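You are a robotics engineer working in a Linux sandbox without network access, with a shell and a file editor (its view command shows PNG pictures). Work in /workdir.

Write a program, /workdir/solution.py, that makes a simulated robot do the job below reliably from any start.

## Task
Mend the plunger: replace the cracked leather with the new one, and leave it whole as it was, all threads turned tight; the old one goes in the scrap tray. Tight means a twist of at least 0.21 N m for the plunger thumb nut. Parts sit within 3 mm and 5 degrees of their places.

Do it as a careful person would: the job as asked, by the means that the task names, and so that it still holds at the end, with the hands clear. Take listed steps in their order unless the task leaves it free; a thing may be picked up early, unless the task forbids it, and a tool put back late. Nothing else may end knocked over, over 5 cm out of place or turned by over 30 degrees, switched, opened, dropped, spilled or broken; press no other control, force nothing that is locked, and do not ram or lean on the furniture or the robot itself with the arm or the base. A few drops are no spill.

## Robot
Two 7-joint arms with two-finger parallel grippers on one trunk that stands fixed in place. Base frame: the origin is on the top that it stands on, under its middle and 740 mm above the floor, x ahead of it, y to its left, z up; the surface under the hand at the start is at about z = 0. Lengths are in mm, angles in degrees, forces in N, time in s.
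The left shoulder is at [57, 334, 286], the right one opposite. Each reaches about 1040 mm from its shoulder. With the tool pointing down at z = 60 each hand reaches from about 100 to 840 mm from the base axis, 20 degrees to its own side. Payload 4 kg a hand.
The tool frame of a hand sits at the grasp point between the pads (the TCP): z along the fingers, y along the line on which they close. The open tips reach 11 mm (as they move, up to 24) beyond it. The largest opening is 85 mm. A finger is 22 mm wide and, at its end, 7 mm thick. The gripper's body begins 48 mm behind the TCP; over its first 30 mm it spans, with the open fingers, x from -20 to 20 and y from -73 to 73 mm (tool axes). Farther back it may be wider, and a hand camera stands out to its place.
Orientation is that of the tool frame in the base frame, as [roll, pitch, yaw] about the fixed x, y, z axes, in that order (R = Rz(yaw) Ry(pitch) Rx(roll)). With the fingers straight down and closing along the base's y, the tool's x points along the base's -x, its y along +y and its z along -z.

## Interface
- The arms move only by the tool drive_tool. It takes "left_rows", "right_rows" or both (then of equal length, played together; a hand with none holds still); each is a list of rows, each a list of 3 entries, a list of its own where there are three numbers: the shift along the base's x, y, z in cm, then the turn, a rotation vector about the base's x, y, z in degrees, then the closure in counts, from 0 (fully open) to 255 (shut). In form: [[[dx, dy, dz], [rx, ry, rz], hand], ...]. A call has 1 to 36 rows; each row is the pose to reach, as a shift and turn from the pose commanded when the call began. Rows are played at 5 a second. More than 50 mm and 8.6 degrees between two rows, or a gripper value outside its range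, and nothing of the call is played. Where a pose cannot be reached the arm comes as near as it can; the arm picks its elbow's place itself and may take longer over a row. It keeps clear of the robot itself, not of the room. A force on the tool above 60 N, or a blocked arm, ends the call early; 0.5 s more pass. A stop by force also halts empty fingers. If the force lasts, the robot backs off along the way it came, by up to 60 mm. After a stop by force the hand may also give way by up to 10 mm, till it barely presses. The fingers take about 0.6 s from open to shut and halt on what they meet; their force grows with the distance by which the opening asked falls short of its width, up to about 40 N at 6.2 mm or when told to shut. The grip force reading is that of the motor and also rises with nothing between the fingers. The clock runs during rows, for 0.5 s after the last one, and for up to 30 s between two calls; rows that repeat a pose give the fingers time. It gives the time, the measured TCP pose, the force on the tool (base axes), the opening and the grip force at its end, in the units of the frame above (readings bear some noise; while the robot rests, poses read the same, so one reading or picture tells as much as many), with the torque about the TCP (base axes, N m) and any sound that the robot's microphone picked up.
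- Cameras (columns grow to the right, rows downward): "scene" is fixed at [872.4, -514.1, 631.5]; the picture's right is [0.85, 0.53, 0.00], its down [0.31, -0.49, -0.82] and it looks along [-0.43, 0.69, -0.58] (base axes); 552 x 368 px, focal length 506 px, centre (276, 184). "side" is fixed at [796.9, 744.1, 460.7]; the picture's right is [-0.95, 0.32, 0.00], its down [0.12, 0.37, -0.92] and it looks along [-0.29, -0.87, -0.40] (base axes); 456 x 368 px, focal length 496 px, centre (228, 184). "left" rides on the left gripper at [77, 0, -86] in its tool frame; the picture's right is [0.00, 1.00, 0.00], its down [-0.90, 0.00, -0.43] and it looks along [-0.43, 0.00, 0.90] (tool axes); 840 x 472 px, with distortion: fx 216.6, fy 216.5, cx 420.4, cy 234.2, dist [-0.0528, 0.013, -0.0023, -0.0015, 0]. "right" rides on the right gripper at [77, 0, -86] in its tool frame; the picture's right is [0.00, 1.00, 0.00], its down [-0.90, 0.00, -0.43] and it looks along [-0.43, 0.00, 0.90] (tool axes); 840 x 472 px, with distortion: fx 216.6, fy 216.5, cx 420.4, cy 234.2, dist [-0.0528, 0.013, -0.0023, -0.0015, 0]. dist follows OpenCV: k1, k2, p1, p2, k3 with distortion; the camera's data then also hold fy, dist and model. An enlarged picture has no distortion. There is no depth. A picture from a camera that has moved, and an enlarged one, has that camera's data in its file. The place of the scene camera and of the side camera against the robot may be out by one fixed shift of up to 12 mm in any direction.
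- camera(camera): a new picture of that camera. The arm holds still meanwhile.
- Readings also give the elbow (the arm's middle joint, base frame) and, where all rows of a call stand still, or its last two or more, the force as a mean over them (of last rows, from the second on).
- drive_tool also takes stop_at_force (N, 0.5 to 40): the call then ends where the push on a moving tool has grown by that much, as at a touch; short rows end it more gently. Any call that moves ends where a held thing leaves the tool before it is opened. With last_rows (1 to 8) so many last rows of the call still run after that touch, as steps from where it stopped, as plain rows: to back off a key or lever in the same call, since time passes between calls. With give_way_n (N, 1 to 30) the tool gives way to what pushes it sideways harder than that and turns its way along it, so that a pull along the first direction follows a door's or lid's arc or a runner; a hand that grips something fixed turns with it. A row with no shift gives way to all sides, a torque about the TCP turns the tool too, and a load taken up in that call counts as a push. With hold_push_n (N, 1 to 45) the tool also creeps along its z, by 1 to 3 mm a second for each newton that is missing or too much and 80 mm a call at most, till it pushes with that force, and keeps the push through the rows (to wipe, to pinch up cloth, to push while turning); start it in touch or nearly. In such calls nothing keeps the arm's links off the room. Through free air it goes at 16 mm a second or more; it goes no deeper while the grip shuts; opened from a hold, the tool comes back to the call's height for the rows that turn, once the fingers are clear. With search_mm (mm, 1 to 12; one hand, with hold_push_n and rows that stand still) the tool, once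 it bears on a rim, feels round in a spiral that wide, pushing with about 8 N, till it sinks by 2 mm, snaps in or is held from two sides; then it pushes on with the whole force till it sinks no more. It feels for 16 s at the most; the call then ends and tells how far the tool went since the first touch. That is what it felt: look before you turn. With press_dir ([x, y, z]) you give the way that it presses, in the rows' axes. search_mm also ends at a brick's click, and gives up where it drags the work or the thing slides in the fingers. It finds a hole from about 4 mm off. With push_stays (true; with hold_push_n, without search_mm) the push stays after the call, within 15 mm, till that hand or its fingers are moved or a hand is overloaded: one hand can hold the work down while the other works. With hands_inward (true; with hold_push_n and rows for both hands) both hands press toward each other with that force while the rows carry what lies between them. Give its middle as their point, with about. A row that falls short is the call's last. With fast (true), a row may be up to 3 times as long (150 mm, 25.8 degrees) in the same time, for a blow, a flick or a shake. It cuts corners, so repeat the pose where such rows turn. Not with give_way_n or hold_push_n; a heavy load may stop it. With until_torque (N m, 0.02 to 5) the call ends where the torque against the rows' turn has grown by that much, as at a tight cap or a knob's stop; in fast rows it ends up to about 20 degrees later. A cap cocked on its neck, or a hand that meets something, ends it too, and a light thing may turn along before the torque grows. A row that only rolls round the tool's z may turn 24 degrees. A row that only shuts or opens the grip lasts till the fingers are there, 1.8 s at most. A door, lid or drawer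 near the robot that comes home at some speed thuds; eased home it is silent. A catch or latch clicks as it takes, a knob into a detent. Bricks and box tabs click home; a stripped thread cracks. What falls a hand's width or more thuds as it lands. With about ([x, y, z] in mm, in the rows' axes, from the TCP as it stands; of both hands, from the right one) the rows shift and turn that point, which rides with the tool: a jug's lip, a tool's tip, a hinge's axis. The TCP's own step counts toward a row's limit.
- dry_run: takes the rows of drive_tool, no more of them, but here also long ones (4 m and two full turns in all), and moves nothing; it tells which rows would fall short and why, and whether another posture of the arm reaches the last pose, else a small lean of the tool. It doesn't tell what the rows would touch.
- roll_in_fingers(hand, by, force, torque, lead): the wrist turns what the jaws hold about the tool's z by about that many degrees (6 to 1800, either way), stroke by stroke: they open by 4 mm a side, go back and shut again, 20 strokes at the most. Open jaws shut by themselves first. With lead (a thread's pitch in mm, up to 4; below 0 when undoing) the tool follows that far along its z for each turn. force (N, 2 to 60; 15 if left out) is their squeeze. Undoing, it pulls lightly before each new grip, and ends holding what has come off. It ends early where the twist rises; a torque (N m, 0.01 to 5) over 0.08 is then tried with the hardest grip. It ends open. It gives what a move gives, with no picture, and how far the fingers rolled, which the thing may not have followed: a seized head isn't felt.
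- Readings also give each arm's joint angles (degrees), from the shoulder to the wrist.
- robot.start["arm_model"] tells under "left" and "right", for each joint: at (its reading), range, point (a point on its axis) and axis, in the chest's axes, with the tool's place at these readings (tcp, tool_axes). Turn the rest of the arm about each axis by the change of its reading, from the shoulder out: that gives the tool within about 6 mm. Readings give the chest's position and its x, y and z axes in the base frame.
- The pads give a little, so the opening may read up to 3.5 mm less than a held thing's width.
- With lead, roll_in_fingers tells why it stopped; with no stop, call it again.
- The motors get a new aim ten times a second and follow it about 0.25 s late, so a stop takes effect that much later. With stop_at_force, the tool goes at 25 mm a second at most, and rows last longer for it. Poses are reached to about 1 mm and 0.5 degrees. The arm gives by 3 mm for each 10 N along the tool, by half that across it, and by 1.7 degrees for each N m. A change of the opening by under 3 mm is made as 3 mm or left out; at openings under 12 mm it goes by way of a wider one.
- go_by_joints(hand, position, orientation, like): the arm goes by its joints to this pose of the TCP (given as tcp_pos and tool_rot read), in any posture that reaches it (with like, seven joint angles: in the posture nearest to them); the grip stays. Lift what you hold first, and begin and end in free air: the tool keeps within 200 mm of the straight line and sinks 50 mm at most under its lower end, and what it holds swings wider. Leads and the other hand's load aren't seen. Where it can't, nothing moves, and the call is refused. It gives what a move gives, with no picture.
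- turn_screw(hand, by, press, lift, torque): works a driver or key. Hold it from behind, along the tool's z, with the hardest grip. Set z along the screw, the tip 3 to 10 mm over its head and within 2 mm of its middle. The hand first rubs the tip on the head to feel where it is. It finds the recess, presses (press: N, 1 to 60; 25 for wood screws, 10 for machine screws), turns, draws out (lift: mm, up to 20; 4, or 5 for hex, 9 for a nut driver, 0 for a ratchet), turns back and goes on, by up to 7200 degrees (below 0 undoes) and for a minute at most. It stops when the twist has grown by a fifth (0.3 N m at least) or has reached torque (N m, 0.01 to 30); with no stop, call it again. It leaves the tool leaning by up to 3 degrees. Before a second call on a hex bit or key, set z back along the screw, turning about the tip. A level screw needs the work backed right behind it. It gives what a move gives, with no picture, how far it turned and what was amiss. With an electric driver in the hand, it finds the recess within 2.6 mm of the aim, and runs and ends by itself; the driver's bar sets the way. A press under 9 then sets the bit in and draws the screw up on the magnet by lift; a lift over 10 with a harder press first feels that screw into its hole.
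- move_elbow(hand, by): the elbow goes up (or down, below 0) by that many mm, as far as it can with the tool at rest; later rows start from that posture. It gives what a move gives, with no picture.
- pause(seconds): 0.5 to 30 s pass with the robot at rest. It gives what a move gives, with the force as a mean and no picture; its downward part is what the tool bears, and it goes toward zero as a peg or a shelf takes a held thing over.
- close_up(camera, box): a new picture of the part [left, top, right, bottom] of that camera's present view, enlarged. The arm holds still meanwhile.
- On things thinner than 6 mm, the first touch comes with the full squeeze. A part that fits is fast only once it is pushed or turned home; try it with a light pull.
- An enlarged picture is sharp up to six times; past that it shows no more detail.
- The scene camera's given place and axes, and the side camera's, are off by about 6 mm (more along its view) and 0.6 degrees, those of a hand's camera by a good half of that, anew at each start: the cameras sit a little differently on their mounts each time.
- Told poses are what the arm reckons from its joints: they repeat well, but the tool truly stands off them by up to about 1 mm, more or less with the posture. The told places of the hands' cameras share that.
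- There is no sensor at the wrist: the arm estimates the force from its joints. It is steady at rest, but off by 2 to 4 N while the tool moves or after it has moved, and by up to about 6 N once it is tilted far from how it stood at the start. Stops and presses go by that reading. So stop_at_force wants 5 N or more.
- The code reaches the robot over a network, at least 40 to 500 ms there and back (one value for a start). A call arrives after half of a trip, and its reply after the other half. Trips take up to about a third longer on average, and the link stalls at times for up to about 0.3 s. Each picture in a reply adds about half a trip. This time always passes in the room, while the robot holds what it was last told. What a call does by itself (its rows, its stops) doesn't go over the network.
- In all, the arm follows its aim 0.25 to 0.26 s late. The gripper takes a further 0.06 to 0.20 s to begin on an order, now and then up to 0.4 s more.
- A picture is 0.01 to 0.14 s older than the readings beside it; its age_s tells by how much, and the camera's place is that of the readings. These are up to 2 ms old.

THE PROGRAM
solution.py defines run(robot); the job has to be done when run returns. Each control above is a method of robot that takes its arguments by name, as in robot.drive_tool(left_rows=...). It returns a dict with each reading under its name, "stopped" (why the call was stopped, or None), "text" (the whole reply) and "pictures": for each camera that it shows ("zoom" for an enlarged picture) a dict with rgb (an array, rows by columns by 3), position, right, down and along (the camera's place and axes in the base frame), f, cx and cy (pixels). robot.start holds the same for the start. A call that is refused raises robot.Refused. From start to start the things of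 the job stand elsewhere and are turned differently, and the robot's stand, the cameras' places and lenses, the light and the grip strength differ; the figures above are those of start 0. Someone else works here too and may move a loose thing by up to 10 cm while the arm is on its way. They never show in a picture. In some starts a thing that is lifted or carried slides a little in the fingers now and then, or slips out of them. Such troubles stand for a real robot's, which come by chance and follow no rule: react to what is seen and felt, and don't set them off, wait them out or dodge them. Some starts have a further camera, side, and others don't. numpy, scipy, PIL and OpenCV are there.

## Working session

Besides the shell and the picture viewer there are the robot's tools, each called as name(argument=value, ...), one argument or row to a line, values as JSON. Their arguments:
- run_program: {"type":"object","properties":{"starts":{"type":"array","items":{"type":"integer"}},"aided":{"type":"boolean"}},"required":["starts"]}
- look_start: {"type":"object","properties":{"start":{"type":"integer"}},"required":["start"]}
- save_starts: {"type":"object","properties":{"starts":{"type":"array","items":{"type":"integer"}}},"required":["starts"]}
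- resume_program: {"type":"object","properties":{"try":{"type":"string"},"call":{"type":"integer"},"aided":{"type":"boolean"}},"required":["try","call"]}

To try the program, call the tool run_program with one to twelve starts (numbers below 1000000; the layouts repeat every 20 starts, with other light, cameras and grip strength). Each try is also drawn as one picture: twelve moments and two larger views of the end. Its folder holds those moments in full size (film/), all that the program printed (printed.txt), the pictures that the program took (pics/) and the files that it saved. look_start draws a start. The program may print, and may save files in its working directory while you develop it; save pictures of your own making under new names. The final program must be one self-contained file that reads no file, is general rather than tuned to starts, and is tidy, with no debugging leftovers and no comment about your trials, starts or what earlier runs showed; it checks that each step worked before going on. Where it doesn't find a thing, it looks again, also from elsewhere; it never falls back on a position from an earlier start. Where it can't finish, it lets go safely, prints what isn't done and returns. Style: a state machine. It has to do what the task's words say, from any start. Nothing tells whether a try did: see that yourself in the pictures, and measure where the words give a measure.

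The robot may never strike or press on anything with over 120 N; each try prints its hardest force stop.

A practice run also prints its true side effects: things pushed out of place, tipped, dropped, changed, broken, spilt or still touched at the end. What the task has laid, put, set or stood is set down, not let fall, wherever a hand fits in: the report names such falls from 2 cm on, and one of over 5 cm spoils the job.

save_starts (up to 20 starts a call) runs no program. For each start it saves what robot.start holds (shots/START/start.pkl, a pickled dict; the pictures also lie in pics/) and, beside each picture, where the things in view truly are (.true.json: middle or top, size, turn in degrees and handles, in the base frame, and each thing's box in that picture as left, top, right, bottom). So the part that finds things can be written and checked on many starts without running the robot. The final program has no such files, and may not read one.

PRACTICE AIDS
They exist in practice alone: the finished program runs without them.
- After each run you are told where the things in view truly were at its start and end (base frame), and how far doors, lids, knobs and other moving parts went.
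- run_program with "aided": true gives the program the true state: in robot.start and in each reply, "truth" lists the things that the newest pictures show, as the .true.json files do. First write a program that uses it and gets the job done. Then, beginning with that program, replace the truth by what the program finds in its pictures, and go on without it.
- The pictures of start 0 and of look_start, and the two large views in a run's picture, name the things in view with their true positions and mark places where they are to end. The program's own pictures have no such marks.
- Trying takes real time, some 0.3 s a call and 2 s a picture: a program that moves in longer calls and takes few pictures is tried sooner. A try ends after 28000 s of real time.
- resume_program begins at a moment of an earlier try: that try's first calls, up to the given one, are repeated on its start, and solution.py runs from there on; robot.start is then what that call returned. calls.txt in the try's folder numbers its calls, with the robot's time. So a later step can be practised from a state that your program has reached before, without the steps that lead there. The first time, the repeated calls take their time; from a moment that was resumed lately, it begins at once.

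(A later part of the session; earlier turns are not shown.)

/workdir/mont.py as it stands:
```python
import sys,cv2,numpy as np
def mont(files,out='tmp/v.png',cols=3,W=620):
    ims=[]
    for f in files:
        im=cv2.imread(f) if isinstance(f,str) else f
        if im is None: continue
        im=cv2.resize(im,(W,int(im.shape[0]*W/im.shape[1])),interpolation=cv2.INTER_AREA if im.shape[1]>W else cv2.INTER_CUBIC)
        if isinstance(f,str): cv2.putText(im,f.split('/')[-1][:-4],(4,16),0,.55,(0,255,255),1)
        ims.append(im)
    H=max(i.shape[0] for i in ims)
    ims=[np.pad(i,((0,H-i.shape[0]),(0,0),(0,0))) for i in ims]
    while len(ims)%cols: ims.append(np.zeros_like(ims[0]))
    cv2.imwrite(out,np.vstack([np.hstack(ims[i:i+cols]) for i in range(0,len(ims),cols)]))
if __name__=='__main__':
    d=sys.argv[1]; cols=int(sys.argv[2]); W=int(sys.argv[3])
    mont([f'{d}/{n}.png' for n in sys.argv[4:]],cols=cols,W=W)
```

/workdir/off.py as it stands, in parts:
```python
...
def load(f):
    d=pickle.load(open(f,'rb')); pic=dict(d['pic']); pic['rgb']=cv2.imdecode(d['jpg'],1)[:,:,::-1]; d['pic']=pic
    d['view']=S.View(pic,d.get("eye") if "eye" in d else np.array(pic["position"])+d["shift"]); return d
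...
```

```bash
cd /workdir; sed -n 960,1413p sol.py
```

```text
                step()
            except Setback as setback:
                print(f'While letting go: {setback}')
        undone = [f'the {part.name} is not fitted' for index, part in enumerate(MENDED)
                  if self.stack[:index + 1] != MENDED[:index + 1]]
        undone += ['the nut is not tight'] * (not self.tight)
        undone += ['the cracked leather is not in the scrap tray'] * (not self.scrapped)
        print('Not done: ' + ('; '.join(undone) or 'the last inspection') + '.')

    # ---- handling

    def flying_height(self, axes):
        """The TCP's height at which the fingers and their load clear everything."""
        points = hand_points(0)
        if self.held is not None:
            points = np.vstack([points, self.hold.foot + self.held.shape.points @ self.hold.axes.T])
        return FLYING - (points @ axes.T)[:, 2].min()

    def rise(self):
        position, axes = self.main.aim
        height = self.flying_height(axes)
        if position[2] < height - 1:
            self.main.move(self.main.within_reach(at_height(position, height), axes, -6), pace=20)

    def travel(self, position, axes, opening=None):
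        """Goes to a pose, over the top of everything unless it is close by."""
        arm = self.main
        here, here_axes = arm.aim
        pace = 35 if self.held is None else 25
        if distance(here[:2], position[:2]) > 12 or np.linalg.norm(turn_vector(axes @ here_axes.T)) > 12:
            self.rise()
            if opening is not None:
                arm.set_opening(opening)
            arm.move(at_height(position, max(position[2], self.flying_height(axes))), axes, pace)
        elif opening is not None:
            arm.set_opening(opening)
        if distance(arm.aim[0], position) > 1 or opening is not None:
            arm.move(position, axes, pace)

    def close_on(self, part, position, axes):
        """Feels its way down round the part and grips it."""
        arm = self.main
        way = unit(position - arm.aim[0])
        arm.settle(position - 30 * way, axes)
        if arm.move(position, axes, pace=4, stop_at_force=8) and distance(arm.pose()[0], position) > 2.5:
            arm.barred.append((position, axes))
            raise Setback(f'the fingers met something on their way to the {part.name}')
        arm.grip(part.shut)
        if not arm.holds(part):
            raise Setback(f'the fingers missed the {part.name}')

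    def taken(self, part, hold):
        self.held, self.grasp, self.hold = part, hold, hold
        self.stack = tuple(other for other in self.stack if other is not part)
        self.places.pop(part, None)
        self.check_hold()

    def set_down(self, spot, heading, opening):
        """Lowers the held part till it stands on the spot, and lets go."""
        arm, part = self.main, self.held
        self.travel(*resting_pose(part, self.hold, spot + 35 * UP, heading))
        self.check_hold()
        position, axes = resting_pose(part, self.hold, spot, heading)
        touched = (arm.move(position + 8 * UP, axes, pace=5, stop_at_force=10)
                   or arm.move(position - 12 * UP, axes, pace=2, stop_at_force=6))
        if not touched or arm.pose()[0][2] > position[2] + 5:
            raise Setback(f'the {part.name} did not come to stand where it should')
        self.held, self.places[part] = None, Place(spot)
        arm.grip(opening)
        arm.move(arm.aim[0] + 35 * UP, pace=12)

    def aim_at_stud(self, heading):
        """Sights the stud's tip just past the held part, so that both are seen alike, and brings the part over it."""
        arm = self.main
        position, axes = tool_pose(self.hold, Place(at_height(self.stud, FLYING)), heading)
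        self.travel(position - (self.held.shape.radius + 8) * direction(heading), axes)
        fit = arm.view(self.stud + 34 * UP, 24).find(STUD_TIP, [Place(self.stud)], 3, 1, (2, 2, 0, 0, 0, 0), count=2)
        if fit.edges < 0.5:
            raise Setback('the stud is not where it was seen')
        self.move_stud(fit.foot)
        for _ in range(3):
            hold = self.hold
            arm.settle(*tool_pose(hold, Place(self.stud + (STUD_TOP + 6) * UP), heading))
            self.check_hold()
            if distance(self.hold.foot, hold.foot) < 0.6:
                break

    def lower_over_stud(self, position, axes):
        """Lowers the held part to the pose, feeling round for the way in if it lands on the stud's top; gives the
        distance that is left."""
        arm, part = self.main, self.held
        arm.move(position - 4 * UP, axes, pace=1.5 if part is NUT else 3, stop_at_force=6 if part is NUT else 8)
        if placed(self.hold, *arm.pose()).foot[2] > FLANGE + STUD_TOP - (0.7 if part is NUT else 4):
            arm.feel_round()
        if part is not NUT and arm.pose()[0][2] > position[2] + 1.5:
            arm.move(at_height(arm.aim[0], position[2] - 4), pace=3, stop_at_force=14)
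        return arm.pose()[0][2] - position[2]

    def withdraw_helper(self):
        helper = self.helper
        position, axes = helper.aim
        if position[2] < FLYING + 10:
            helper.grip(75)
            helper.move(position - 80 * axes[:, 2], pace=15)
        if distance(helper.aim[0], helper.home) > 15:
            helper.move(at_height(helper.aim[0] - 20 * axes[:, 2], LEAFLET_TOP + 60))
            helper.move(helper.home, tool_axes(helper.bearing(helper.home)))

    def take_hold_of_nut(self):
        """Brings the open fingers round the nut on the stud."""
        arm = self.main
        self.check_stack()
        arm.grip(NUT.width + 21)
        fit = arm.view(self.stud + 38 * UP, 40).find(
            NUT.shape, [Place(self.stud + (NUT.seat + lift) * UP) for lift in (0, 5, 10)], 3, 1, (1, 1, 4, 0, 0, 0))
        position, axes = tool_pose(upright_hold(NUT), Place(at_height(self.stud, fit.foot[2])), arm.bearing(self.stud))
        if arm.move(position, axes, pace=4, stop_at_force=8):
            raise Setback('the fingers met something on their way to the nut')
        arm.settle(position, axes)

    def nut_in_fingers(self):
        """The place of the nut on the stud, seen between the fingers."""
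        position, axes = self.main.pose()
        expected = at_height(self.stud, (position + axes @ upright_hold(NUT).foot)[2])
        fit = self.main.view(expected + 9 * UP, 28).find(
            NUT.shape, [Place(expected + lift * UP) for lift in (-4, 0, 4)], 3, 1, (1, 1, 4, 0, 0, 0))
        if not sure(fit, 0.35):
            raise Setback('the nut is not between the fingers')
        return fit

    def centre_on_nut(self):
        """Sets the open hand square round the nut; gives the nut's height above its seat."""
        arm = self.main
        foot = at_height(self.stud, self.nut_in_fingers().foot[2])
        arm.settle(*tool_pose(upright_hold(NUT), Place(foot), heading_and_tilt(arm.aim[1])[0]))
        return foot[2] - FLANGE - NUT.seat

    def stroke(self, swing, by, **options):
        """Grips the nut with the hand swung from its middle heading, and turns it along its thread."""
        arm = self.main
        axes = tool_axes(arm.bearing(self.stud) + swing)
        if np.linalg.norm(turn_vector(axes @ arm.aim[1].T)) > 5:
            arm.move(axes=axes)
            self.centre_on_nut()
        arm.grip(NUT.shut)
        if not arm.holds(NUT):
            raise Setback('the fingers missed the nut')
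        arm.move(arm.aim[0] + by / 360 * PITCH * UP, turn(by * UP) @ arm.aim[1], **options)

    def draw_off_nut(self):
        """Pulls lightly at the nut, and lifts it off if it follows; else lets go of it."""
        arm = self.main
        position = arm.pose()[0]
        arm.move(position + 3.5 * UP, pace=1.2)
        if arm.pose()[0][2] > position[2] + 2 and not arm.move(position + 12 * UP, pace=1.5, stop_at_force=7):
            return True
        arm.move(position, pace=2)
        arm.grip(NUT.width + self.PLAY)
        return False

    def held_well(self):
        """Whether the held part can be put in its place as it is held; for the nut, its axis must be the tool's."""
        if self.held is NUT:
            return abs(self.hold.foot[0]) < 2 and abs(lean_of(self.hold)) < 3
        return not fallen(self.hold)

    # ---- planning

    def lies_over(self, thing, points):
        place = self.places[thing]
        return thing.shape.radii((points - place.foot) @ place.axes) < thing.shape.rim

    def ground(self, points):
        """The height of what lies under the points."""
        levels = {TRAY: self.places[TRAY].foot[2] + TRAY_FLOOR, BLOCK: BOARD_TOP + BLOCK_TOP, BOARD: BOARD_TOP}
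        return np.select([self.lies_over(thing, points) for thing in levels], list(levels.values()), 0.)

    def clearance(self, points, besides=None):
        """How far the points keep from the things on the table."""
        gaps = []
        for thing, place in self.places.items():
            local = (points - place.foot) @ place.axes
            if thing in (BOARD, besides):
                continue
            if thing is LEAFLET:
                behind = (place.foot - points) @ unit(at_height(place.axes[:, 2], 0)) - 126
                gaps.append(np.max([np.abs(local[..., 0]) - LEAFLET.shape.core[0], local[..., 2], behind,
                                    points[..., 2] - LEAFLET_TOP], 0) - 12)
            elif thing is TRAY:
                wall = np.abs(TRAY.shape.radii(local) - TRAY.shape.rim + 1.5) - 1.5
                gaps.append(np.maximum(wall, TRAY.shape.gap(place, points)))
            elif thing is BLOCK:
                set_screw = np.max(np.abs(local - 14 * UP) - [74, 8, 8], -1)
                stack = np.maximum(np.hypot(local[..., 0], local[..., 1]) - NEW.shape.radius,
                                   np.abs(points[..., 2] - FLANGE - 17) - 26)
                gaps += [BLOCK.shape.gap(place, points), set_screw, stack]
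            else:
                gaps.append(thing.shape.gap(place, points))
        return np.min(gaps, 0)

    def choose_heading(self, pose_at, opening, besides=None, headings=None):
        """The cost and heading of the best among the poses that pose_at gives for headings."""
        arm, hand = self.main, hand_points(opening)
        bearing, present = arm.bearing(pose_at(0)[0]), heading_and_tilt(arm.aim[1])[0]
        options = []
        for heading in np.round(bearing, -1) + np.arange(-110, 111, 10) if headings is None else headings:
            position, axes = pose_at(heading)
            gap = self.clearance(position + hand @ axes.T, besides).min()
            poses = [(at_height(position, height), axes) for height in (position[2], FLYING + 35)]
            stretch, bend = (max(measure(*pose) for pose in poses) for measure in (arm.stretch, arm.wrist_bend))
            failures = sum(distance(position[:2], barred[:2]) < 60 and np.allclose(axes, barred_axes, atol=0.2)
                           for barred, barred_axes in arm.barred)
            cost = (np.interp(gap, [-100, 0, 15], [1500, 15, 0]) + 80 * abs(axes[2, 1]) + 100 * failures
                    + np.interp(abs((heading - bearing + 180) % 360 - 180), [0, 110, 150, 180], [0, 3.3, 10, 50])
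                    + 0.02 * abs(arm.swing(heading - present, position))
                    + np.interp(stretch - arm.REACH, [-500, -420, -60, 0, 200], [100, 0, 0, 4, 3000])
                    + 15 * max(bend - 114, 0))
            options.append((cost, heading))
        return min(options)

    def choose_grasp(self, part, place, goal=None):
        """The hold and heading with which to take the part, so that it can also be stood on the goal."""
        tilt, towards = angle_between(place.axes[:, 2], UP), heading_of(place.axes[:, 2])
        if tilt < 40:
            grasps = [(upright_hold(part, lean), None, 0.6 * abs(lean)) for lean in (0, -15, -25, 15)]
        else:
            ways = [(180, None)] if tilt > 170 else [(tilt, [towards]), (-tilt, [towards + 180])]
            grasps = [(waist_hold(part, lean, way), headings, 0.4 * tilt_left(lean - way))
                      for way, headings in ways for lean in (30, 15, 0, -25, -50)]
        options = []
        for hold, headings, drawback in grasps:
            cost, heading = self.choose_heading(partial(tool_pose, hold, place), held_width(part, hold) + self.PLAY,
                                                BLOCK if part in self.stack else part, headings)
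            if goal is not None:
                cost += self.choose_heading(partial(resting_pose, part, hold, goal), part.width + 10, part)[0]
            options.append((cost + drawback, hold, heading))
        return min(options, key=lambda option: option[0])[1:]

    def free_spot(self):
        """A spot on the board, not far from the hand, with room all round for the held part and the hand; and the
        hand's heading there."""
        arm, part, board = self.main, self.held, self.places[BOARD]
        half = BOARD.shape.core - part.shape.radius - 20
        grid = np.stack(np.meshgrid(*(np.linspace(-size, size, int(size / 10)) for size in half), [BOARD_TOP]), -1)
        spots = board.foot + grid.reshape(-1, 3) @ board.axes.T
        room = self.clearance(spots) - part.shape.radius
        stretch = np.linalg.norm(spots + (FLYING + 26 + arm.WRIST) * UP - arm.shoulder, axis=1)
        drawbacks = (np.maximum(45 - room, 0) + np.maximum(stretch - arm.REACH + 15, 0)
                     + 0.08 * np.linalg.norm((spots - arm.aim[0])[:, :2], axis=1))
        best = np.inf, None, None
        for index in np.argsort(drawbacks):
            if drawbacks[index] < best[0]:
                cost, heading = self.choose_heading(partial(resting_pose, part, self.hold, spots[index]),
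                                                    held_width(part, self.hold) + self.PLAY)
                best = min(best, (cost + drawbacks[index], index, heading))
        return spots[best[1]], best[2]

    # ---- looking

    def see_hold(self, part, hold, lifted):
        """How the part sits in the fingers. While it stands its height is known; once lifted it can only slide down."""
        arm = self.main
        position, axes = arm.pose()
        expected = placed(hold, position, axes)
        view = arm.view(part.shape.middle(expected), part.shape.radius + 14)
        shape = part.shape
        if part in (OLD, NEW):
            shape = shape.squashed(min(1, (arm.read('opening') + 0.7) / (2 * shape.radius)))
        if lifted:
            doubt, shifts = (0.4, 0.4, 5), np.outer([3, 0, -3, -6, -9, -12], UP)
        else:
            doubt, shifts = (3, 3, 0.4), np.outer([-4, 0, 4], axes[:, 0])
        fit = max((view.refine(shape, Place(expected.foot + shift, expected.axes), (*doubt, 6, 6, 0), 2.5)
                   for shift in shifts), key=merit)
        tilt = turn_vector(fit.axes @ expected.axes.T) @ axes[:, 1]
        tilted = turn(tilt * (abs(tilt) > 3) * axes[:, 1]) @ expected.axes
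        foot = shape.middle(fit) - tilted[:, 2] * shape.height / 2
        fit = view.refine(shape, Place(foot, tilted), (*doubt, 0, 0, 0), 1.5)
        if fit.edges < 0.3:
            raise Setback(f'the {part.name} cannot be made out in the fingers')
        if lifted and abs(tilt) <= 3 and distance(fit.foot, expected.foot) < 1.5:
            return hold._replace(edges=fit.edges)
        return Place((fit.foot - position) @ axes, axes.T @ fit.axes, fit.edges)

    def check_hold(self):
        """Sees that the part is still in the fingers, and how it sits there."""
        if not self.main.holds(self.held):
            raise Setback(f'the {self.held.name} has slipped out of the fingers')
        self.hold = self.see_hold(self.held, self.grasp, lifted=True)

    def lies_flat(self, leather):
        """Whether the leather has gone over the boss and lies on the flange."""
        view = self.main.view(self.stud + 8 * UP, leather.shape.radius + 14)
        fit = view.find(leather.shape, [Place(self.stud + UP)], 8, 1, (3, 3, 3, 6, 6, 0))
        return angle_between(fit.axes[:, 2], UP) < 3 and distance(fit.foot, self.stud) < 3

    def move_stud(self, foot):
        self.stud = at_height(foot, FLANGE)
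        self.places[BLOCK] = self.places[BLOCK]._replace(foot=at_height(foot, BOARD_TOP))

    def read_stack(self):
        """Looks which parts the plunger bears; if it has been moved, looks for it first."""
        arm = self.main
        stacks = {stack[:count] for stack in (AS_FOUND, MENDED) for count in range(4)}
        stacks = [stack for stack in stacks if not set(stack) & {self.held, *self.places}]
        for swing, search in ((0, False), (60, False), (0, True), (-60, True)):
            if search:
                self.places[BLOCK] = self.search(BLOCK, self.stud)
                self.move_stud(self.places[BLOCK].foot)
            heading = arm.bearing(self.stud) + swing
            axes, aside = tool_axes(heading), 0 if self.held is None else self.ASIDE
            self.travel(at_height(self.stud - aside * direction(heading), self.flying_height(axes) + 4), axes)
            view = arm.view(self.stud + 20 * UP, 48)
            fits = [(view.find(plunger_shape(stack, lift), [Place(self.stud)], 30 if search else 12, 1.2,
                               (5, 5, 0.3, 0, 0, 0), count=2), stack)
                    for stack in stacks for lift in (np.arange(0, 11, 1.5) if NUT in stack else [0])]
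            fit, stack = max(fits, key=lambda entry: merit(entry[0]))
            if sure(fit):
                self.stack = stack
                self.move_stud(fit.foot)
                return
        raise Setback('the plunger cannot be made out')

    def check_stack(self):
        expected = self.stack
        self.read_stack()
        if self.stack != expected:
            raise Setback('the plunger bears ' + (', '.join(part.name for part in self.stack) or 'nothing'))

    def locate_tray(self, hold):
        """Looks into the tray till it is seen where it was believed to be; gives the middle of its floor, and the
        heading at which a leather with that hold goes in."""
        arm = self.main
        for _ in range(5):
            tray = self.places[TRAY]
            heading = self.choose_heading(partial(resting_pose, OLD, hold, tray.foot + TRAY_FLOOR * UP),
                                          OLD.width + 10, OLD)[1]
            position, axes = resting_pose(OLD, hold, at_height(tray.foot, FLYING), heading)
            self.travel(position - (self.ASIDE + 15) * direction(heading), axes)
            places = lying_places(TRAY, tray.foot, BOARD_TOP) + lying_places(TRAY, tray.foot, 0)
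            fit = arm.view(tray.foot + 15 * UP, 95).find(TRAY.shape, places, 30, 3, (10, 10, 0.5, 0, 0, 8), count=6)
            self.places[TRAY] = fit if sure(fit) else self.search(TRAY, tray.foot)
            if sure(fit) and distance(fit.foot[:2], tray.foot[:2]) < 2:
                return fit.foot + TRAY_FLOOR * UP, heading
        raise Setback('the tray does not keep still')

    def check_scrap(self):
        """Sees that the cracked leather lies in the tray."""
        hold = self.choose_grasp(OLD, Place(self.places[TRAY].foot + TRAY_FLOOR * UP))[0]
        floor = self.locate_tray(hold)[0]
        fit = self.main.view(floor + 8 * UP, 65).find(OLD.shape, lying_places(OLD, floor, floor[2]), 28, 1.5,
                                                      (9, 9, 4, 10, 10, 10))
        self.scrapped = sure(fit, 0.35)
        if not self.scrapped:
            raise Setback('the cracked leather is not in the tray')
        self.places[OLD] = fit

    def see_loose(self, part, believed):
        """The place of a loose part that lies, any way up, near where it is believed to be."""
        middle = part.shape.middle(believed)
        view = self.main.view(middle, part.shape.radius + 28)
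        ground = self.ground(middle)
        places = [believed] + lying_places(part, middle, ground if ground > BOARD_TOP + 1 else BOARD_TOP / 2)
        fit = view.find(part.shape, places, 28, 1.5, (9, 9, 5, 10, 10, 10), count=8)
        flat = [axes for axes in (LEVEL, DOWN) if angle_between(fit.axes[:, 2], axes[:, 2]) < 4]
        fit, turning = (fit._replace(axes=flat[0]), 0) if flat else (fit, 3)
        sunk, sight = self.ground(part.shape.middle(fit)) - lowest(part, fit), fit.foot - view.eye
        if abs(sunk) > 5.5:
            return view.refine(part.shape, fit, (3, 3, 3, turning, turning, turning), 1)
        standing = Place(fit.foot + sight * sunk / sight[2], fit.axes)
        return view.refine(part.shape, standing, (3, 3, 0.3, turning, turning, turning), 1)

    def locate(self, part):
        """Hovers over a loose part till two looks agree; gives its place and the hold and heading to take it with."""
        believed, mistaken = self.places.get(part), []
        for _ in range(8):
            if believed is None:
                believed = self.search(part, self.last_seen, mistaken)
            hold, heading = self.choose_grasp(part, believed)
            position, axes = tool_pose(hold, believed, heading)
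            self.travel(position - self.HOVER * axes[:, 2], axes, held_width(part, hold) + self.PLAY)
            fit = self.see_loose(part, believed)
            if not sure(fit, 0.42 if part is NUT else 0.5):
                if self.places.pop(part, None):
                    self.last_seen = believed.foot
                else:
                    mistaken.append(believed.foot)
                believed = None
                continue
            self.places[part] = fit
            if (believed.edges and distance(part.shape.middle(fit), part.shape.middle(believed)) < 1.5
                    and angle_between(fit.axes[:, 2], believed.axes[:, 2]) < 4):
                return fit, hold, heading
            believed = fit
        raise Setback(f'the {part.name} cannot be made out')

    def look_down_on(self, point, height):
        arm = self.main
        heading = arm.bearing(point)
        axes = tool_axes(heading)
        self.travel(arm.within_reach(at_height(point - arm.camera_place[0] * direction(heading), height), axes), axes)
        return arm.view(at_height(point, BOARD_TOP), 0.65 * height)

    def overviews(self, near):
        """Views of the table from one place after another."""
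        board = self.places.get(BOARD)
        if near is not None:
            yield self.look_down_on(near, 240)
        if self.held is None:
            self.main.stand_by()
        for name in self.fixed_cameras:
            yield View(self.link.call('camera', camera=name)['pictures'][name])
        if board is None:
            spots = [np.array([550., across, 0.]) for across in (0, -200, 200)]
        else:
            spots = [board.foot + along * board.axes[:, 0] for along in (0, -190, 190)]
        for spot in spots:
            yield self.look_down_on(spot, 380 if board is None else 300)

    def could_lie(self, part, view, mistaken, points):
        """Whether a loose part could lie at the points: near the board, not on the leaflet, clear of the others."""
        board = self.places[BOARD]
        taken = [place.foot for thing, place in self.places.items() if thing not in (BOARD, TRAY, part)]
        good = BOARD.shape.radii((points - board.foot) @ board.axes) < 150
        for spot in taken + list(mistaken):
            good &= np.linalg.norm((points - spot)[:, :2], axis=1) > 24
        ring = np.array([(part.shape.radius + 14) * direction(heading) for heading in range(0, 360, 45)])
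        return good & (view.likeness(GROUND, points[:, None] + ring - part.shape.height / 2 * UP) > 0.55)

    def search(self, thing, near=None, mistaken=()):
        """The rough place of a thing anywhere on or about the board. A part that was last seen near some point may
        have fallen over or onto the plunger's block."""
        shape, board = thing.shape, self.places.get(BOARD)
        for view in self.overviews(near):
            if thing is BOARD:
                fit = view.find(shape, lying_places(thing, [550, 0], 0), 400, 12, (30, 30, 0, 0, 0, 5))
            elif shape.core.any():
                fit = view.find(shape, lying_places(thing, board.foot, BOARD_TOP), 400, 5, (10, 10, 0, 0, 0, 8),
                                allowed=lambda points: BOARD.shape.radii((points - board.foot) @ board.axes) < 150)
            else:
                areas = [(lying_places(thing, board.foot, BOARD_TOP)[:1 if near is None else None], 400)]
                if near is not None:
                    areas.append((lying_places(thing, self.stud, BOARD_TOP + BLOCK_TOP), 75))
                fit = max((view.find(shape, places, radius, 2.5, (10, 10, 3, 8, 8, 8), count=6,
                                     allowed=partial(self.could_lie, thing, view, mistaken))
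                           for places, radius in areas), key=merit)
                fit = fit._replace(foot=at_height(shape.middle(fit), lowest(thing, fit)), axes=LEVEL)
            if sure(fit):
                return fit._replace(edges=0.)
        raise Setback(f'the {thing.name} is nowhere to be seen')


def run(robot):
    Job(robot).run()
```

```bash
cd /workdir; cat dev.py mk.py drop1.py; cat off.py a8.py; ls
```

```text
# ======================= development hooks (not part of the final program)
import pickle as _pk, functools as _ft, traceback as _tb
_D = dict(truth={}, n=0, last=None, job=None)
_TN = {'thumb nut': 'plunger thumb nut', 'spreader': 'iron spreader', 'new leather': 'new leather', 'cracked leather': 'cracked leather', 'scrap tray': 'scrap tray'}
_log = open('log.txt', 'w')
def L(*a):
    print('%6.1f' % _D['job'].link.readings['time_s'] if _D['job'] else '', *a, file=_log); _log.flush()
def _r(a, n=1): return np.round(np.asarray(a, float), n).tolist()
_call = Link.call
def _call2(self, control, **a):
    try:
        rep = _call(self, control, **a)
    except Setback as e:
        L('  REFUSED', control, e); raise
    _D['n'] += 1
    if rep['time_s'] - _D.setdefault('t0', rep['time_s']) > _LIMIT: raise _TimeUp()
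    for t in rep.get('truth') or []: _D['truth'][t['name']] = t
    extra = [s for s in rep['text'].split('\n') if s and not s.startswith(('left_', 'right_', 'chest', 'time', 'stop', 'truth', 'right joints', 'left joints', 'right mean', 'left mean', 'picture', '{', '['))]
    if control in ('drive_tool', 'roll_in_fingers', 'go_by_joints'):
        h = a.get('hand') or ('left' if 'left_rows' in a else 'right')
        L('    #%d %s %s' % (_D['n'], control[:4], h[0]), rep[h + '_tcp_pos'], _r(rep[h + '_tool_rot'], 0), 'F', rep[h + '_contact_force'], 'Tz', rep[h + '_ft_torque'][2], 'o', rep[h + '_opening'], 'g', rep[h + '_grip_force'],
          'j', [int(x) for x in rep[h + '_joint angles']], (rep['stopped'] or '')[:150], [e[:110] for e in extra] or '')
    return rep
Link.call = _call2
_vi = View.__init__
def _vi2(self, picture, shift=(0., 0., 0.)):
    _vi(self, picture, shift); self.n = _D['vn'] = _D['n']
    j = _D['job']
    _pk.dump(dict(pic={k: v for k, v in picture.items() if k != 'rgb'}, jpg=cv2.imencode('.png', picture['rgb'][:, :, ::-1])[1], shift=shift, truth=_D['truth'], state=_D.get('state'),
                  last={k: v for k, v in j.link.readings.items() if k not in ('pictures', 'text', 'arm_model')}), open('v%03d.pkl' % self.n, 'wb'))
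View.__init__ = _vi2
_find = View.find
def _find2(self, shape, places, *a, **k):
    f = _find(self, shape, places, *a, **k)
    th = [t for t in (NUT, SPREADER, NEW, OLD, TRAY, BOARD, BLOCK) if t.shape is shape]
    if th:
        t = _D['truth'].get(_TN.get(th[0].name)); mid = shape.middle(f)
        L('  v%03d find' % self.n, th[0].name, _r(f.foot), 'axis', _r(f.axes[:, 2], 2), 'e%.2f c%.2f' % (f.edges, f.colour), 'err', t and _r(mid - t['centre']), t and t.get('tilt'))
    else:
        _D.setdefault('stk', []).append('%d:%.2f/%.2f' % (len(shape.sections) - 1, f.edges, f.colour))
    return f
View.find = _find2
_ALL = {t.name: t for t in (NUT, SPREADER, NEW, OLD, TRAY, BOARD, BLOCK)}
def _pack(v):
    if isinstance(v, Thing): return ('T', v.name)
    if isinstance(v, Place): return ('P', tuple(v))
    if isinstance(v, Arm): return ('A', v.name)
    if isinstance(v, dict): return ('D', [(_pack(a), _pack(b)) for a, b in v.items()])
    if isinstance(v, (tuple, list, set)): return ('L', type(v).__name__, [_pack(a) for a in v])
    return ('V', v)
def _unpack(v, job):
    k = v[0]
    if k == 'T': return _ALL[v[1]]
    if k == 'P': return Place(*v[1])
    if k == 'A': return [a for a in job.arms if a.name == v[1]][0]
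    if k == 'D': return {_unpack(a, job): _unpack(b, job) for a, b in v[1]}
    if k == 'L': return {'tuple': tuple, 'list': list, 'set': set}[v[1]](_unpack(a, job) for a in v[2])
    return v[1]
def _save(job, name):
    st = {k: _pack(v) for k, v in vars(job).items() if k not in ('link', 'arms', 'fixed_cameras', 'survey')}
    arms = {a.name: dict(closure=a.closure, aim=a.aim, camera_shift=a.camera_shift) for a in job.arms}
    _pk.dump(dict(job=st, arms=arms, state=name, n=_D['n'], cams=list(job.fixed_cameras)), open('s%03d.pkl' % _D['n'], 'wb'))
class _TimeUp(Exception): pass
_LIMIT = 1300
_RESUME = None
_FIRST = None
def _wrap(name, after=None):
    f = getattr(Job, name)
    @_ft.wraps(f)
    def g(self, *a, **k):
        if after is None: _save(self, name)
        if after is None: _D['state'] = name; L('STATE', name, 'call', _D['n'], [p.name for p in self.stack], self.held and self.held.name)
        _D['stk'] = []
        try:
            r = f(self, *a, **k)
        except Setback as e:
            L('  SETBACK', name, e, {n: (t.get('centre'), t.get('tilt')) for n, t in _D['truth'].items() if n in _TN.values()} if after is None else '', _D['stk']); raise
        if after: after(self, r)
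        return r
    setattr(Job, name, g)
for _n in 'survey gauge unscrew pull_spreader lift_leather fetch park scrap fit tighten screw_down inspect recover give_up turn_over'.split():
    if hasattr(Job, _n): _wrap(_n)
_wrap('read_stack', lambda s, r: L('  stack', [p.name for p in s.stack], _r(s.stud), sorted(_D['stk'], key=lambda x: -float(x[2:6]) * (1 + float(x[7:])))[:6], 'shift', _r(s.main.camera_shift)))
_wrap('see_plunger', lambda s, r: L('  see', r, _r(s.stud), _D['stk']))
_sh = Job.see_hold
def _sh2(self, part, hold, lifted):
    h = _sh(self, part, hold, lifted); t = _D['truth'].get(_TN[part.name]); p, a = self.main.pose()
    L('  v%03d hold' % _D['vn'], part.name, 'lifted' if lifted else 'standing', _r(h.foot), 'lean %.1f' % lean_of(h), 'moved', _r(h.foot - hold.foot), 'e%.2f' % h.edges, 'err', t and _r((part.shape.middle(placed(h, p, a)) - t['centre']) @ a), t and t.get('tilt'))
    return h
Job.see_hold = _sh2
_sl = Job.see_loose
def _sl2(self, part, believed):
    f = _sl(self, part, believed); t = _D['truth'].get(_TN[part.name])
    L('  v%03d loose' % _D['vn'], part.name, _r(f.foot), 'tilt %.0f' % angle_between(f.axes[:, 2], UP), 'e%.2f c%.2f' % (f.edges, f.colour), 'err', t and _r(part.shape.middle(f) - t['centre']), t and t.get('tilt'))
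    return f
Job.see_loose = _sl2
def run(robot):
    if _RESUME:
        import base64
        sv = _pk.loads(base64.b64decode(_RESUME)); _D['n'] = sv['n']; robot.start['pictures'] = robot.start.get('pictures') or {}
        class _J: link = None
        _D['job'] = None
    job = Job(robot); _D['job'] = job
    if _RESUME:
        for k, v in sv['job'].items(): setattr(job, k, _unpack(v, job))
        for a in job.arms: vars(a).update(sv['arms'][a.name])
        job.fixed_cameras = sv['cams']
        first = getattr(job, _FIRST or sv['state']); _sv = job.survey
        def survey():
            job.survey = _sv; return first
        job.survey = survey
    try:
        job.run()
    except _TimeUp:
        L('TIME UP'); print('TIME UP')
    except Exception:
        L(_tb.format_exc()); raise
    L('END', {n: (t.get('centre'), t.get('tilt'), t.get('yaw')) for n, t in _D['truth'].items()})
import sys, base64
s=open('sol.py').read(); d=open('dev.py').read()
args=dict(a.split('=') for a in sys.argv[1:])
if 'state' in args: d=d.replace("_RESUME = None","_RESUME = %r"%base64.b64encode(open(args['state'],'rb').read()).decode())
if 'first' in args: d=d.replace("_FIRST = None","_FIRST = %r"%args['first'])
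if 'limit' in args: d=d.replace("_LIMIT = 1300","_LIMIT = "+args['limit'])
if 'extra' in args: d+='\n'+open(args['extra']).read()
open('solution.py','w').write(s+d)
compile(s+d,'x','exec')
_drops = dict(left=None)
def _dropper(name):
    f = getattr(Job, name)
    @_ft.wraps(f)
    def g(self):
        if _drops['left'] is None:
            seed = int(abs(self.link.robot.start['left_tcp_pos'][0]) * 10 + abs(self.link.robot.start['right_tcp_pos'][1]) * 10)
            _drops['rng'] = np.random.default_rng(seed); _drops['left'] = _DROPS(seed)
        if self.held in _WHICH and _drops['left'] and not fallen(self.hold):
            _drops['left'] -= 1; rng = _drops['rng']; arm = self.main
            along = self.places[BOARD].axes[:, 0] * rng.choice([-1, 1])
            spot = self.stud + rng.uniform(*_RANGE) * turn(rng.uniform(-60, 60) * UP) @ along
            heading = heading_and_tilt(arm.aim[1])[0]
            position, axes = tool_pose(self.hold, Place(at_height(spot, FLYING)), heading)
            self.travel(position, axes)
            L('DROP', self.held.name, 'at', _r(spot - self.stud))
            arm.grip(arm.read('opening') + 8); arm.grip(0)
            raise Setback('dropped on purpose')
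        return f(self)
    setattr(Job, name, g)
_DROPS = lambda seed: [0, 2, 2][seed % 3]
_WHICH = (SPREADER,)
_RANGE = (18, 75)
_dropper('park'); _dropper('fit')
import pickle, glob, re, sys, importlib
import numpy as np, cv2
import sol as S
def load(f):
    d=pickle.load(open(f,'rb')); pic=dict(d['pic']); pic['rgb']=cv2.imdecode(d['jpg'],1)[:,:,::-1]; d['pic']=pic
    d['view']=S.View(pic,d.get("eye") if "eye" in d else np.array(pic["position"])+d["shift"]); return d
def overlay(d,items,scale=1.5):
    v=d['view']; im=np.ascontiguousarray(d['pic']['rgb'][:,:,::-1]); im=cv2.resize(im,None,fx=scale,fy=scale,interpolation=cv2.INTER_CUBIC)
    for (shape,place),col in zip(items,[(0,255,0),(0,0,255),(255,0,0),(255,255,0)]*3):
        P,_=shape.edges(place,v.eye)
        for u in v.pixels(P): cv2.circle(im,tuple(int(round((a+.5)*scale-.5)) for a in u),1,col,-1)
    return im
def views(run,pat):
    out=[]
    for l in open(run+'/log.txt'):
        m=re.search(r'v(\d+) find '+pat,l)
        if m: out.append(run+'/v%s.pkl'%m.group(1))
    return out
from off import *
from mont import mont
ims=[]
for a in sys.argv[3:]:
    r,n,th=a.split(':'); d=load(f'runs/{r}/v{n}.pkl'); im=overlay(d,[],1.0)
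    t=d['truth'][{'n':'plunger thumb nut','s':'iron spreader','o':'cracked leather','l':'new leather'}[th]]
    u=d['view'].pixels(np.array([t['centre']]))[0]; cv2.circle(im,tuple(int(x) for x in u),int(30*d['view'].scale(np.array(t['centre']))),(255,0,255),1)
    cv2.putText(im,a,(4,16),0,.55,(0,255,255),1); ims.append(im)
mont(ims,'tmp/v.png',int(sys.argv[1]),int(sys.argv[2]))
a1.py
a2.py
a3.py
a4.py
a5.py
a6.py
a7.py
a8.py
a9.py
base.py
bundle.py
cols.py
dev.py
drop1.py
e1.py
e10.py
e2.py
e3.py
e4.py
e5.py
e6.py
e7.py
e8.py
e9.py
ed1.py
ed2.py
ed3.py
ed4.py
fake.py
g1.py
g2.py
holds.py
lg.sh
mk.py
mont.py
off.py
ov.py
parts.py
parts0.py
pics
runs
shots
sol.py
solution.py
start0
summ.py
t1.py
t10.py
t11.py
t2.py
t3.py
t4.py
t5.py
t6.py
t7.py
t8.py
t9.py
tmp
vis.py
vis2.py
x1.py
```

```bash
cd /workdir; cat a6.py; cat a9.py; for s in runs/020_start*; do echo $s $(grep -c . $s/log.txt) $(grep -E 'find (thumb nut|spreader|new leather|cracked)' $s/log.txt | wc -l); done; python3 a8.py 3 600 020_start87:294:s 020_start98:352:s 020_start81:248:n 020_start81:263:n 020_start93:089:n 020_start81:245:n
```

```text
from off import *
import json
from multiprocessing import Pool
from sol import *
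np.set_printoptions(precision=2, suppress=True, linewidth=200)
PAPER=[((-0.04,0.05),(-0.04,0.08),(110,255))]
LEAF=Shape([[(-1,-1,SOFT),(0.1,-1,SOFT),(0.1,0),(-1,0,SOFT)]],[(-6,0,PAPER)],(210,148.5))
def one(a):
    name,pic,t,b=a
    v=View(pic)
    board=Place(at_height(b['centre'],0),turn(b['yaw']*UP))
    fits=[]
    for side in (0,180):
        h=b['yaw']+side
        places=[Place(at_height(board.foot+250*direction(h+90),132.5),turn((h+d)*UP)@turn([63,0,0])) for d in range(-20,21,4)]
        fits.append(v.find(LEAF,places,170,10,(30,30,3,0,0,5)))
    f=max(fits,key=merit); g=min(fits,key=merit)
    n=unit(at_height(f.axes[:,2],0)); c=f.foot-29.5*n
    pts=LEAF.loop(-6,0)[0]@f.axes.T+f.foot; tint=v.sample(v.tint,v.pixels(pts)[None])[0]; tint=tint[tint[:,2]>0]
    return '%s err %s yaw %.1f e%.2f c%.2f | other e%.2f c%.2f | tint %s'%(name,(c-t['centre'])[:2],(heading_of(f.axes[:,0])-t['yaw']+90)%180-90,f.edges,f.colour,g.edges,g.colour,np.median(tint,0))
jobs=[]
for s in range(20):
    t=json.load(open(glob.glob(f'shots/{s}/pics/*scene.true.json')[0])); t=t if isinstance(t,list) else t.get('things',t); d={x['name']:x for x in t}
    st=pickle.load(open(f'shots/{s}/start.pkl','rb'))
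    jobs.append((s,st['pictures']['scene'],d['plunger leaflet'],d['plunger work board']))
for run in sorted(glob.glob('runs/019*')+glob.glob('runs/020*')):
    d=load(sorted(glob.glob(run+'/v*.pkl'))[0])
    j=jobs[int(run[-2:])%20]; jobs.append((run[-7:],d['pic'],d['truth'].get('plunger leaflet',j[2]),d['truth'].get('plunger work board',j[3])))
with Pool(2) as p:
    for o in p.imap(one,jobs): print(o)
from off import *
from sol import *
np.set_printoptions(precision=2, suppress=True, linewidth=200)
for r,n in (('83','091'),('94','189'),('98','092'),('98','112')):
    d=load(f'runs/020_start{r}/v{n}.pkl'); v=d['view']; t=d['truth']['iron spreader']
    f=v.refine(SPREADER.shape,Place(np.array(t['centre'])-13*UP),(3,3,4,0,0,0),2.5); print(f.foot,f.edges,t['centre'],d['truth']['plunger body'])
runs/020_start81 773 226
runs/020_start82 316 26
runs/020_start83 323 30
runs/020_start85 610 51
runs/020_start87 460 48
runs/020_start88 312 34
runs/020_start91 620 41
runs/020_start92 766 169
runs/020_start93 572 111
runs/020_start94 360 23
runs/020_start96 402 33
runs/020_start98 806 165
```

View /workdir/tmp/v.png

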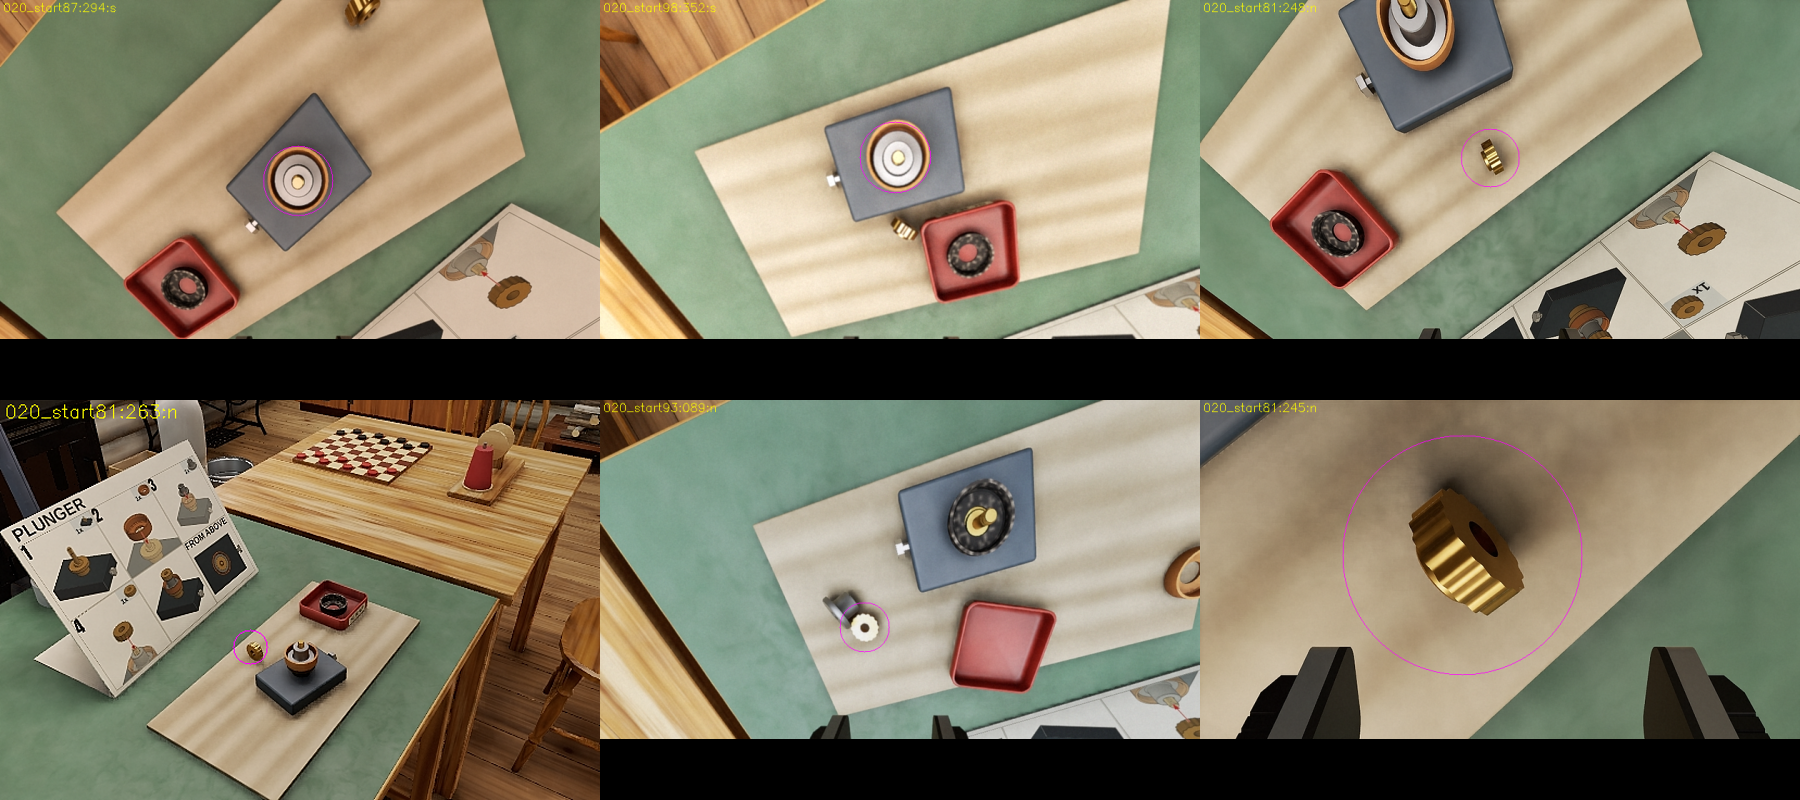

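```bash
cd /workdir; python3 - <<'E'
from off import *
d=load('runs/020_start93/v089.pkl')
for k,v in d['truth'].items(): print(k,v)
print(d['state'], d['pic']['rgb'].shape, d['pic']['f'])
E
cat fake.py | head -80; cat t11.py; cat lg.sh; cat mont.py
```

```text
plunger body {'name': 'plunger body', 'centre': [585.0, 100.0, 53.0], 'size': [133.0, 90.0, 89.0], 'yaw': 88.0, 'tilt': 0, 'foot_top_z': [9.0, 98.0]}
new leather {'name': 'new leather', 'centre': [472.0, -135.0, 18.0], 'size': [52.0, 52.0, 17.0], 'yaw': -105.0, 'tilt': 0, 'foot_top_z': [9.0, 26.0]}
iron spreader {'name': 'iron spreader', 'centre': [552.0, 240.0, 24.0], 'size': [41.0, 41.0, 26.0], 'yaw': -119.0, 'tilt': 111, 'foot_top_z': [-6.0, 54.0]}
plunger thumb nut {'name': 'plunger thumb nut', 'centre': [524.0, 225.0, 16.0], 'size': [32.0, 32.0, 14.0], 'yaw': 156.0, 'tilt': 0, 'foot_top_z': [9.0, 23.0]}
cracked leather {'name': 'cracked leather', 'centre': [586.0, 93.0, 67.0], 'size': [52.0, 52.0, 17.0], 'yaw': 88.0, 'tilt': 0, 'foot_top_z': [58.0, 75.0]}
scrap {'name': 'scrap', 'top': [454.0, 82.0, 13.0], 'size': [94.0, 94.0], 'yaw': -114.0}
scrap tray {'name': 'scrap tray', 'centre': [454.0, 82.0, 23.0], 'size': [100.0, 100.0, 28.0], 'yaw': -114.0, 'tilt': 0, 'foot_top_z': [9.0, 37.0]}
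plunger leaflet {'name': 'plunger leaflet', 'centre': [241.0, 19.0, 133.0], 'size': [420.0, 193.0, 265.0], 'yaw': 93.0, 'tilt': 0, 'foot_top_z': [0.0, 265.0]}
plunger work board {'name': 'plunger work board', 'centre': [528.0, 75.0, 5.0], 'size': [460.0, 240.0, 9.0], 'yaw': 88.0, 'tilt': 0, 'foot_top_z': [0.0, 9.0]}
fetch (475, 840, 3) 360.4
"""A kinematic stand-in for planning tests: builds a Job from truth of a start, without a robot."""
import pickle, json, glob, numpy as np, sol as S
def things(s):
    names={}
    for f in glob.glob('shots/%d/pics/*.true.json'%s)+glob.glob('shots/%d/*.true.json'%s):
        d=json.load(open(f)); L=d if isinstance(d,list) else d.get('things',d)
        for t in L: names[t['name']]=t
    return names
def job(s):
    class R: start=pickle.load(open('shots/%d/start.pkl'%s,'rb'))
    j=S.Job(R); T=things(s)
    def P(n,z): t=T[n]; return S.Place(S.at_height(t['centre'],z),S.turn(t.get('yaw',0)*S.UP))
    j.stud=S.at_height(T['iron spreader']['centre'],S.FLANGE)
    j.places={S.BOARD:P('plunger work board',0),S.BLOCK:S.Place(S.at_height(j.stud,9),P('plunger body',9).axes),S.NEW:S.Place(S.at_height(T['new leather']['centre'],9))}
    if 'scrap tray' in T: j.places[S.TRAY]=P('scrap tray',9)
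    j.main,j.helper=sorted(j.arms,key=lambda arm:max(S.distance(j.places[S.BLOCK].foot,arm.shoulder)+60,S.distance(j.places[S.NEW].foot,arm.shoulder)))
    return j
def put(j,position,axes):
    a=j.main; a.aim=position,axes
    j7=-a.side*((S.heading_and_tilt(axes)[0]-a.bearing(position)+180)%360-180)
    j.link.readings={**j.link.readings,a.name+'_joint angles':[0]*6+[j7]}
from fake import *
import time
np.set_printoptions(suppress=True,precision=0)
for s in (0,4,10,12,13):
    j=job(s); arm=j.main; print('start',s,arm.name,'stud',j.stud,'bearing %.0f'%arm.bearing(j.stud))
    hold=S.upright_hold(S.SPREADER,20); put(j,*S.tool_pose(hold,S.Place(j.stud+45*S.UP),80*arm.side))
    j.held,j.hold=S.SPREADER,hold; t=time.time(); print('  park',j.free_spot(),'%.1fs'%(time.time()-t))
    b=j.places[S.BOARD]; j.held=None; j.stack=(S.OLD,)
    for part in (S.SPREADER,S.NUT,S.NEW):
      for k in (1,10,15,19):
        mid=j.stud-110*b.axes[:,0]; pl=S.lying_places(part,mid,9)[k]; put(j,mid+100*S.UP,S.tool_axes(arm.bearing(mid)))
        t=time.time(); hold,h=j.choose_grasp(part,pl); pos,ax=S.tool_pose(hold,pl,h); put(j,pos,ax)
        j.held,j.hold=part,hold; spot,h2=j.free_spot(); j.held=None
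        p2,a2=S.resting_pose(part,hold,spot,h2); hp=S.hand_points(2*part.shape.radius)
        print('  ',part.name,'tilt %.0f'%S.angle_between(pl.axes[:,2],S.UP),'pick head %.0f lean %.0f'%(h,S.angle_between(ax[:,2],-S.UP)),'phi %.0f'%S.lean_of(hold),'grip',hold.foot+part.waist*hold.axes[:,2],'low %.1f'%((pos+hp@ax.T)[:,2].min()-9),'| spot',spot,'head',h2,'left %.0f'%S.tilt_left(S.lean_of(hold)),'low %.1f'%((p2+hp@a2.T)[:,2].min()-9),'gap %.0f'%j.clearance(p2+hp@a2.T).min(),'%.1fs'%(time.time()-t))
      if s: break
#!/bin/bash
# lg.sh run start pattern nth after
f=runs/$1_start$2/log.txt
n=$(grep -n -E "$3" $f | sed -n "${4:-1}p" | cut -d: -f1)
sed -n "$((n-${6:-0})),$((n+${5:-30}))p" $f | sed -e 's/the commanded pose now.*//' -e 's/; the commanded pose is now.*//' -e 's/stopped in row/row/' -e 's/the force on the tool changed by as much as was asked/TOUCH/' -e 's/\.0\([],]\)/\1/g' -e 's/, /,/g' | cut -c1-${W:-260}
import sys,cv2,numpy as np
def mont(files,out='tmp/v.png',cols=3,W=620):
    ims=[]
    for f in files:
        im=cv2.imread(f) if isinstance(f,str) else f
        if im is None: continue
        im=cv2.resize(im,(W,int(im.shape[0]*W/im.shape[1])),interpolation=cv2.INTER_AREA if im.shape[1]>W else cv2.INTER_CUBIC)
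        if isinstance(f,str): cv2.putText(im,f.split('/')[-1][:-4],(4,16),0,.55,(0,255,255),1)
        ims.append(im)
    H=max(i.shape[0] for i in ims)
    ims=[np.pad(i,((0,H-i.shape[0]),(0,0),(0,0))) for i in ims]
    while len(ims)%cols: ims.append(np.zeros_like(ims[0]))
    cv2.imwrite(out,np.vstack([np.hstack(ims[i:i+cols]) for i in range(0,len(ims),cols)]))
if __name__=='__main__':
    d=sys.argv[1]; cols=int(sys.argv[2]); W=int(sys.argv[3])
    mont([f'{d}/{n}.png' for n in sys.argv[4:]],cols=cols,W=W)
```

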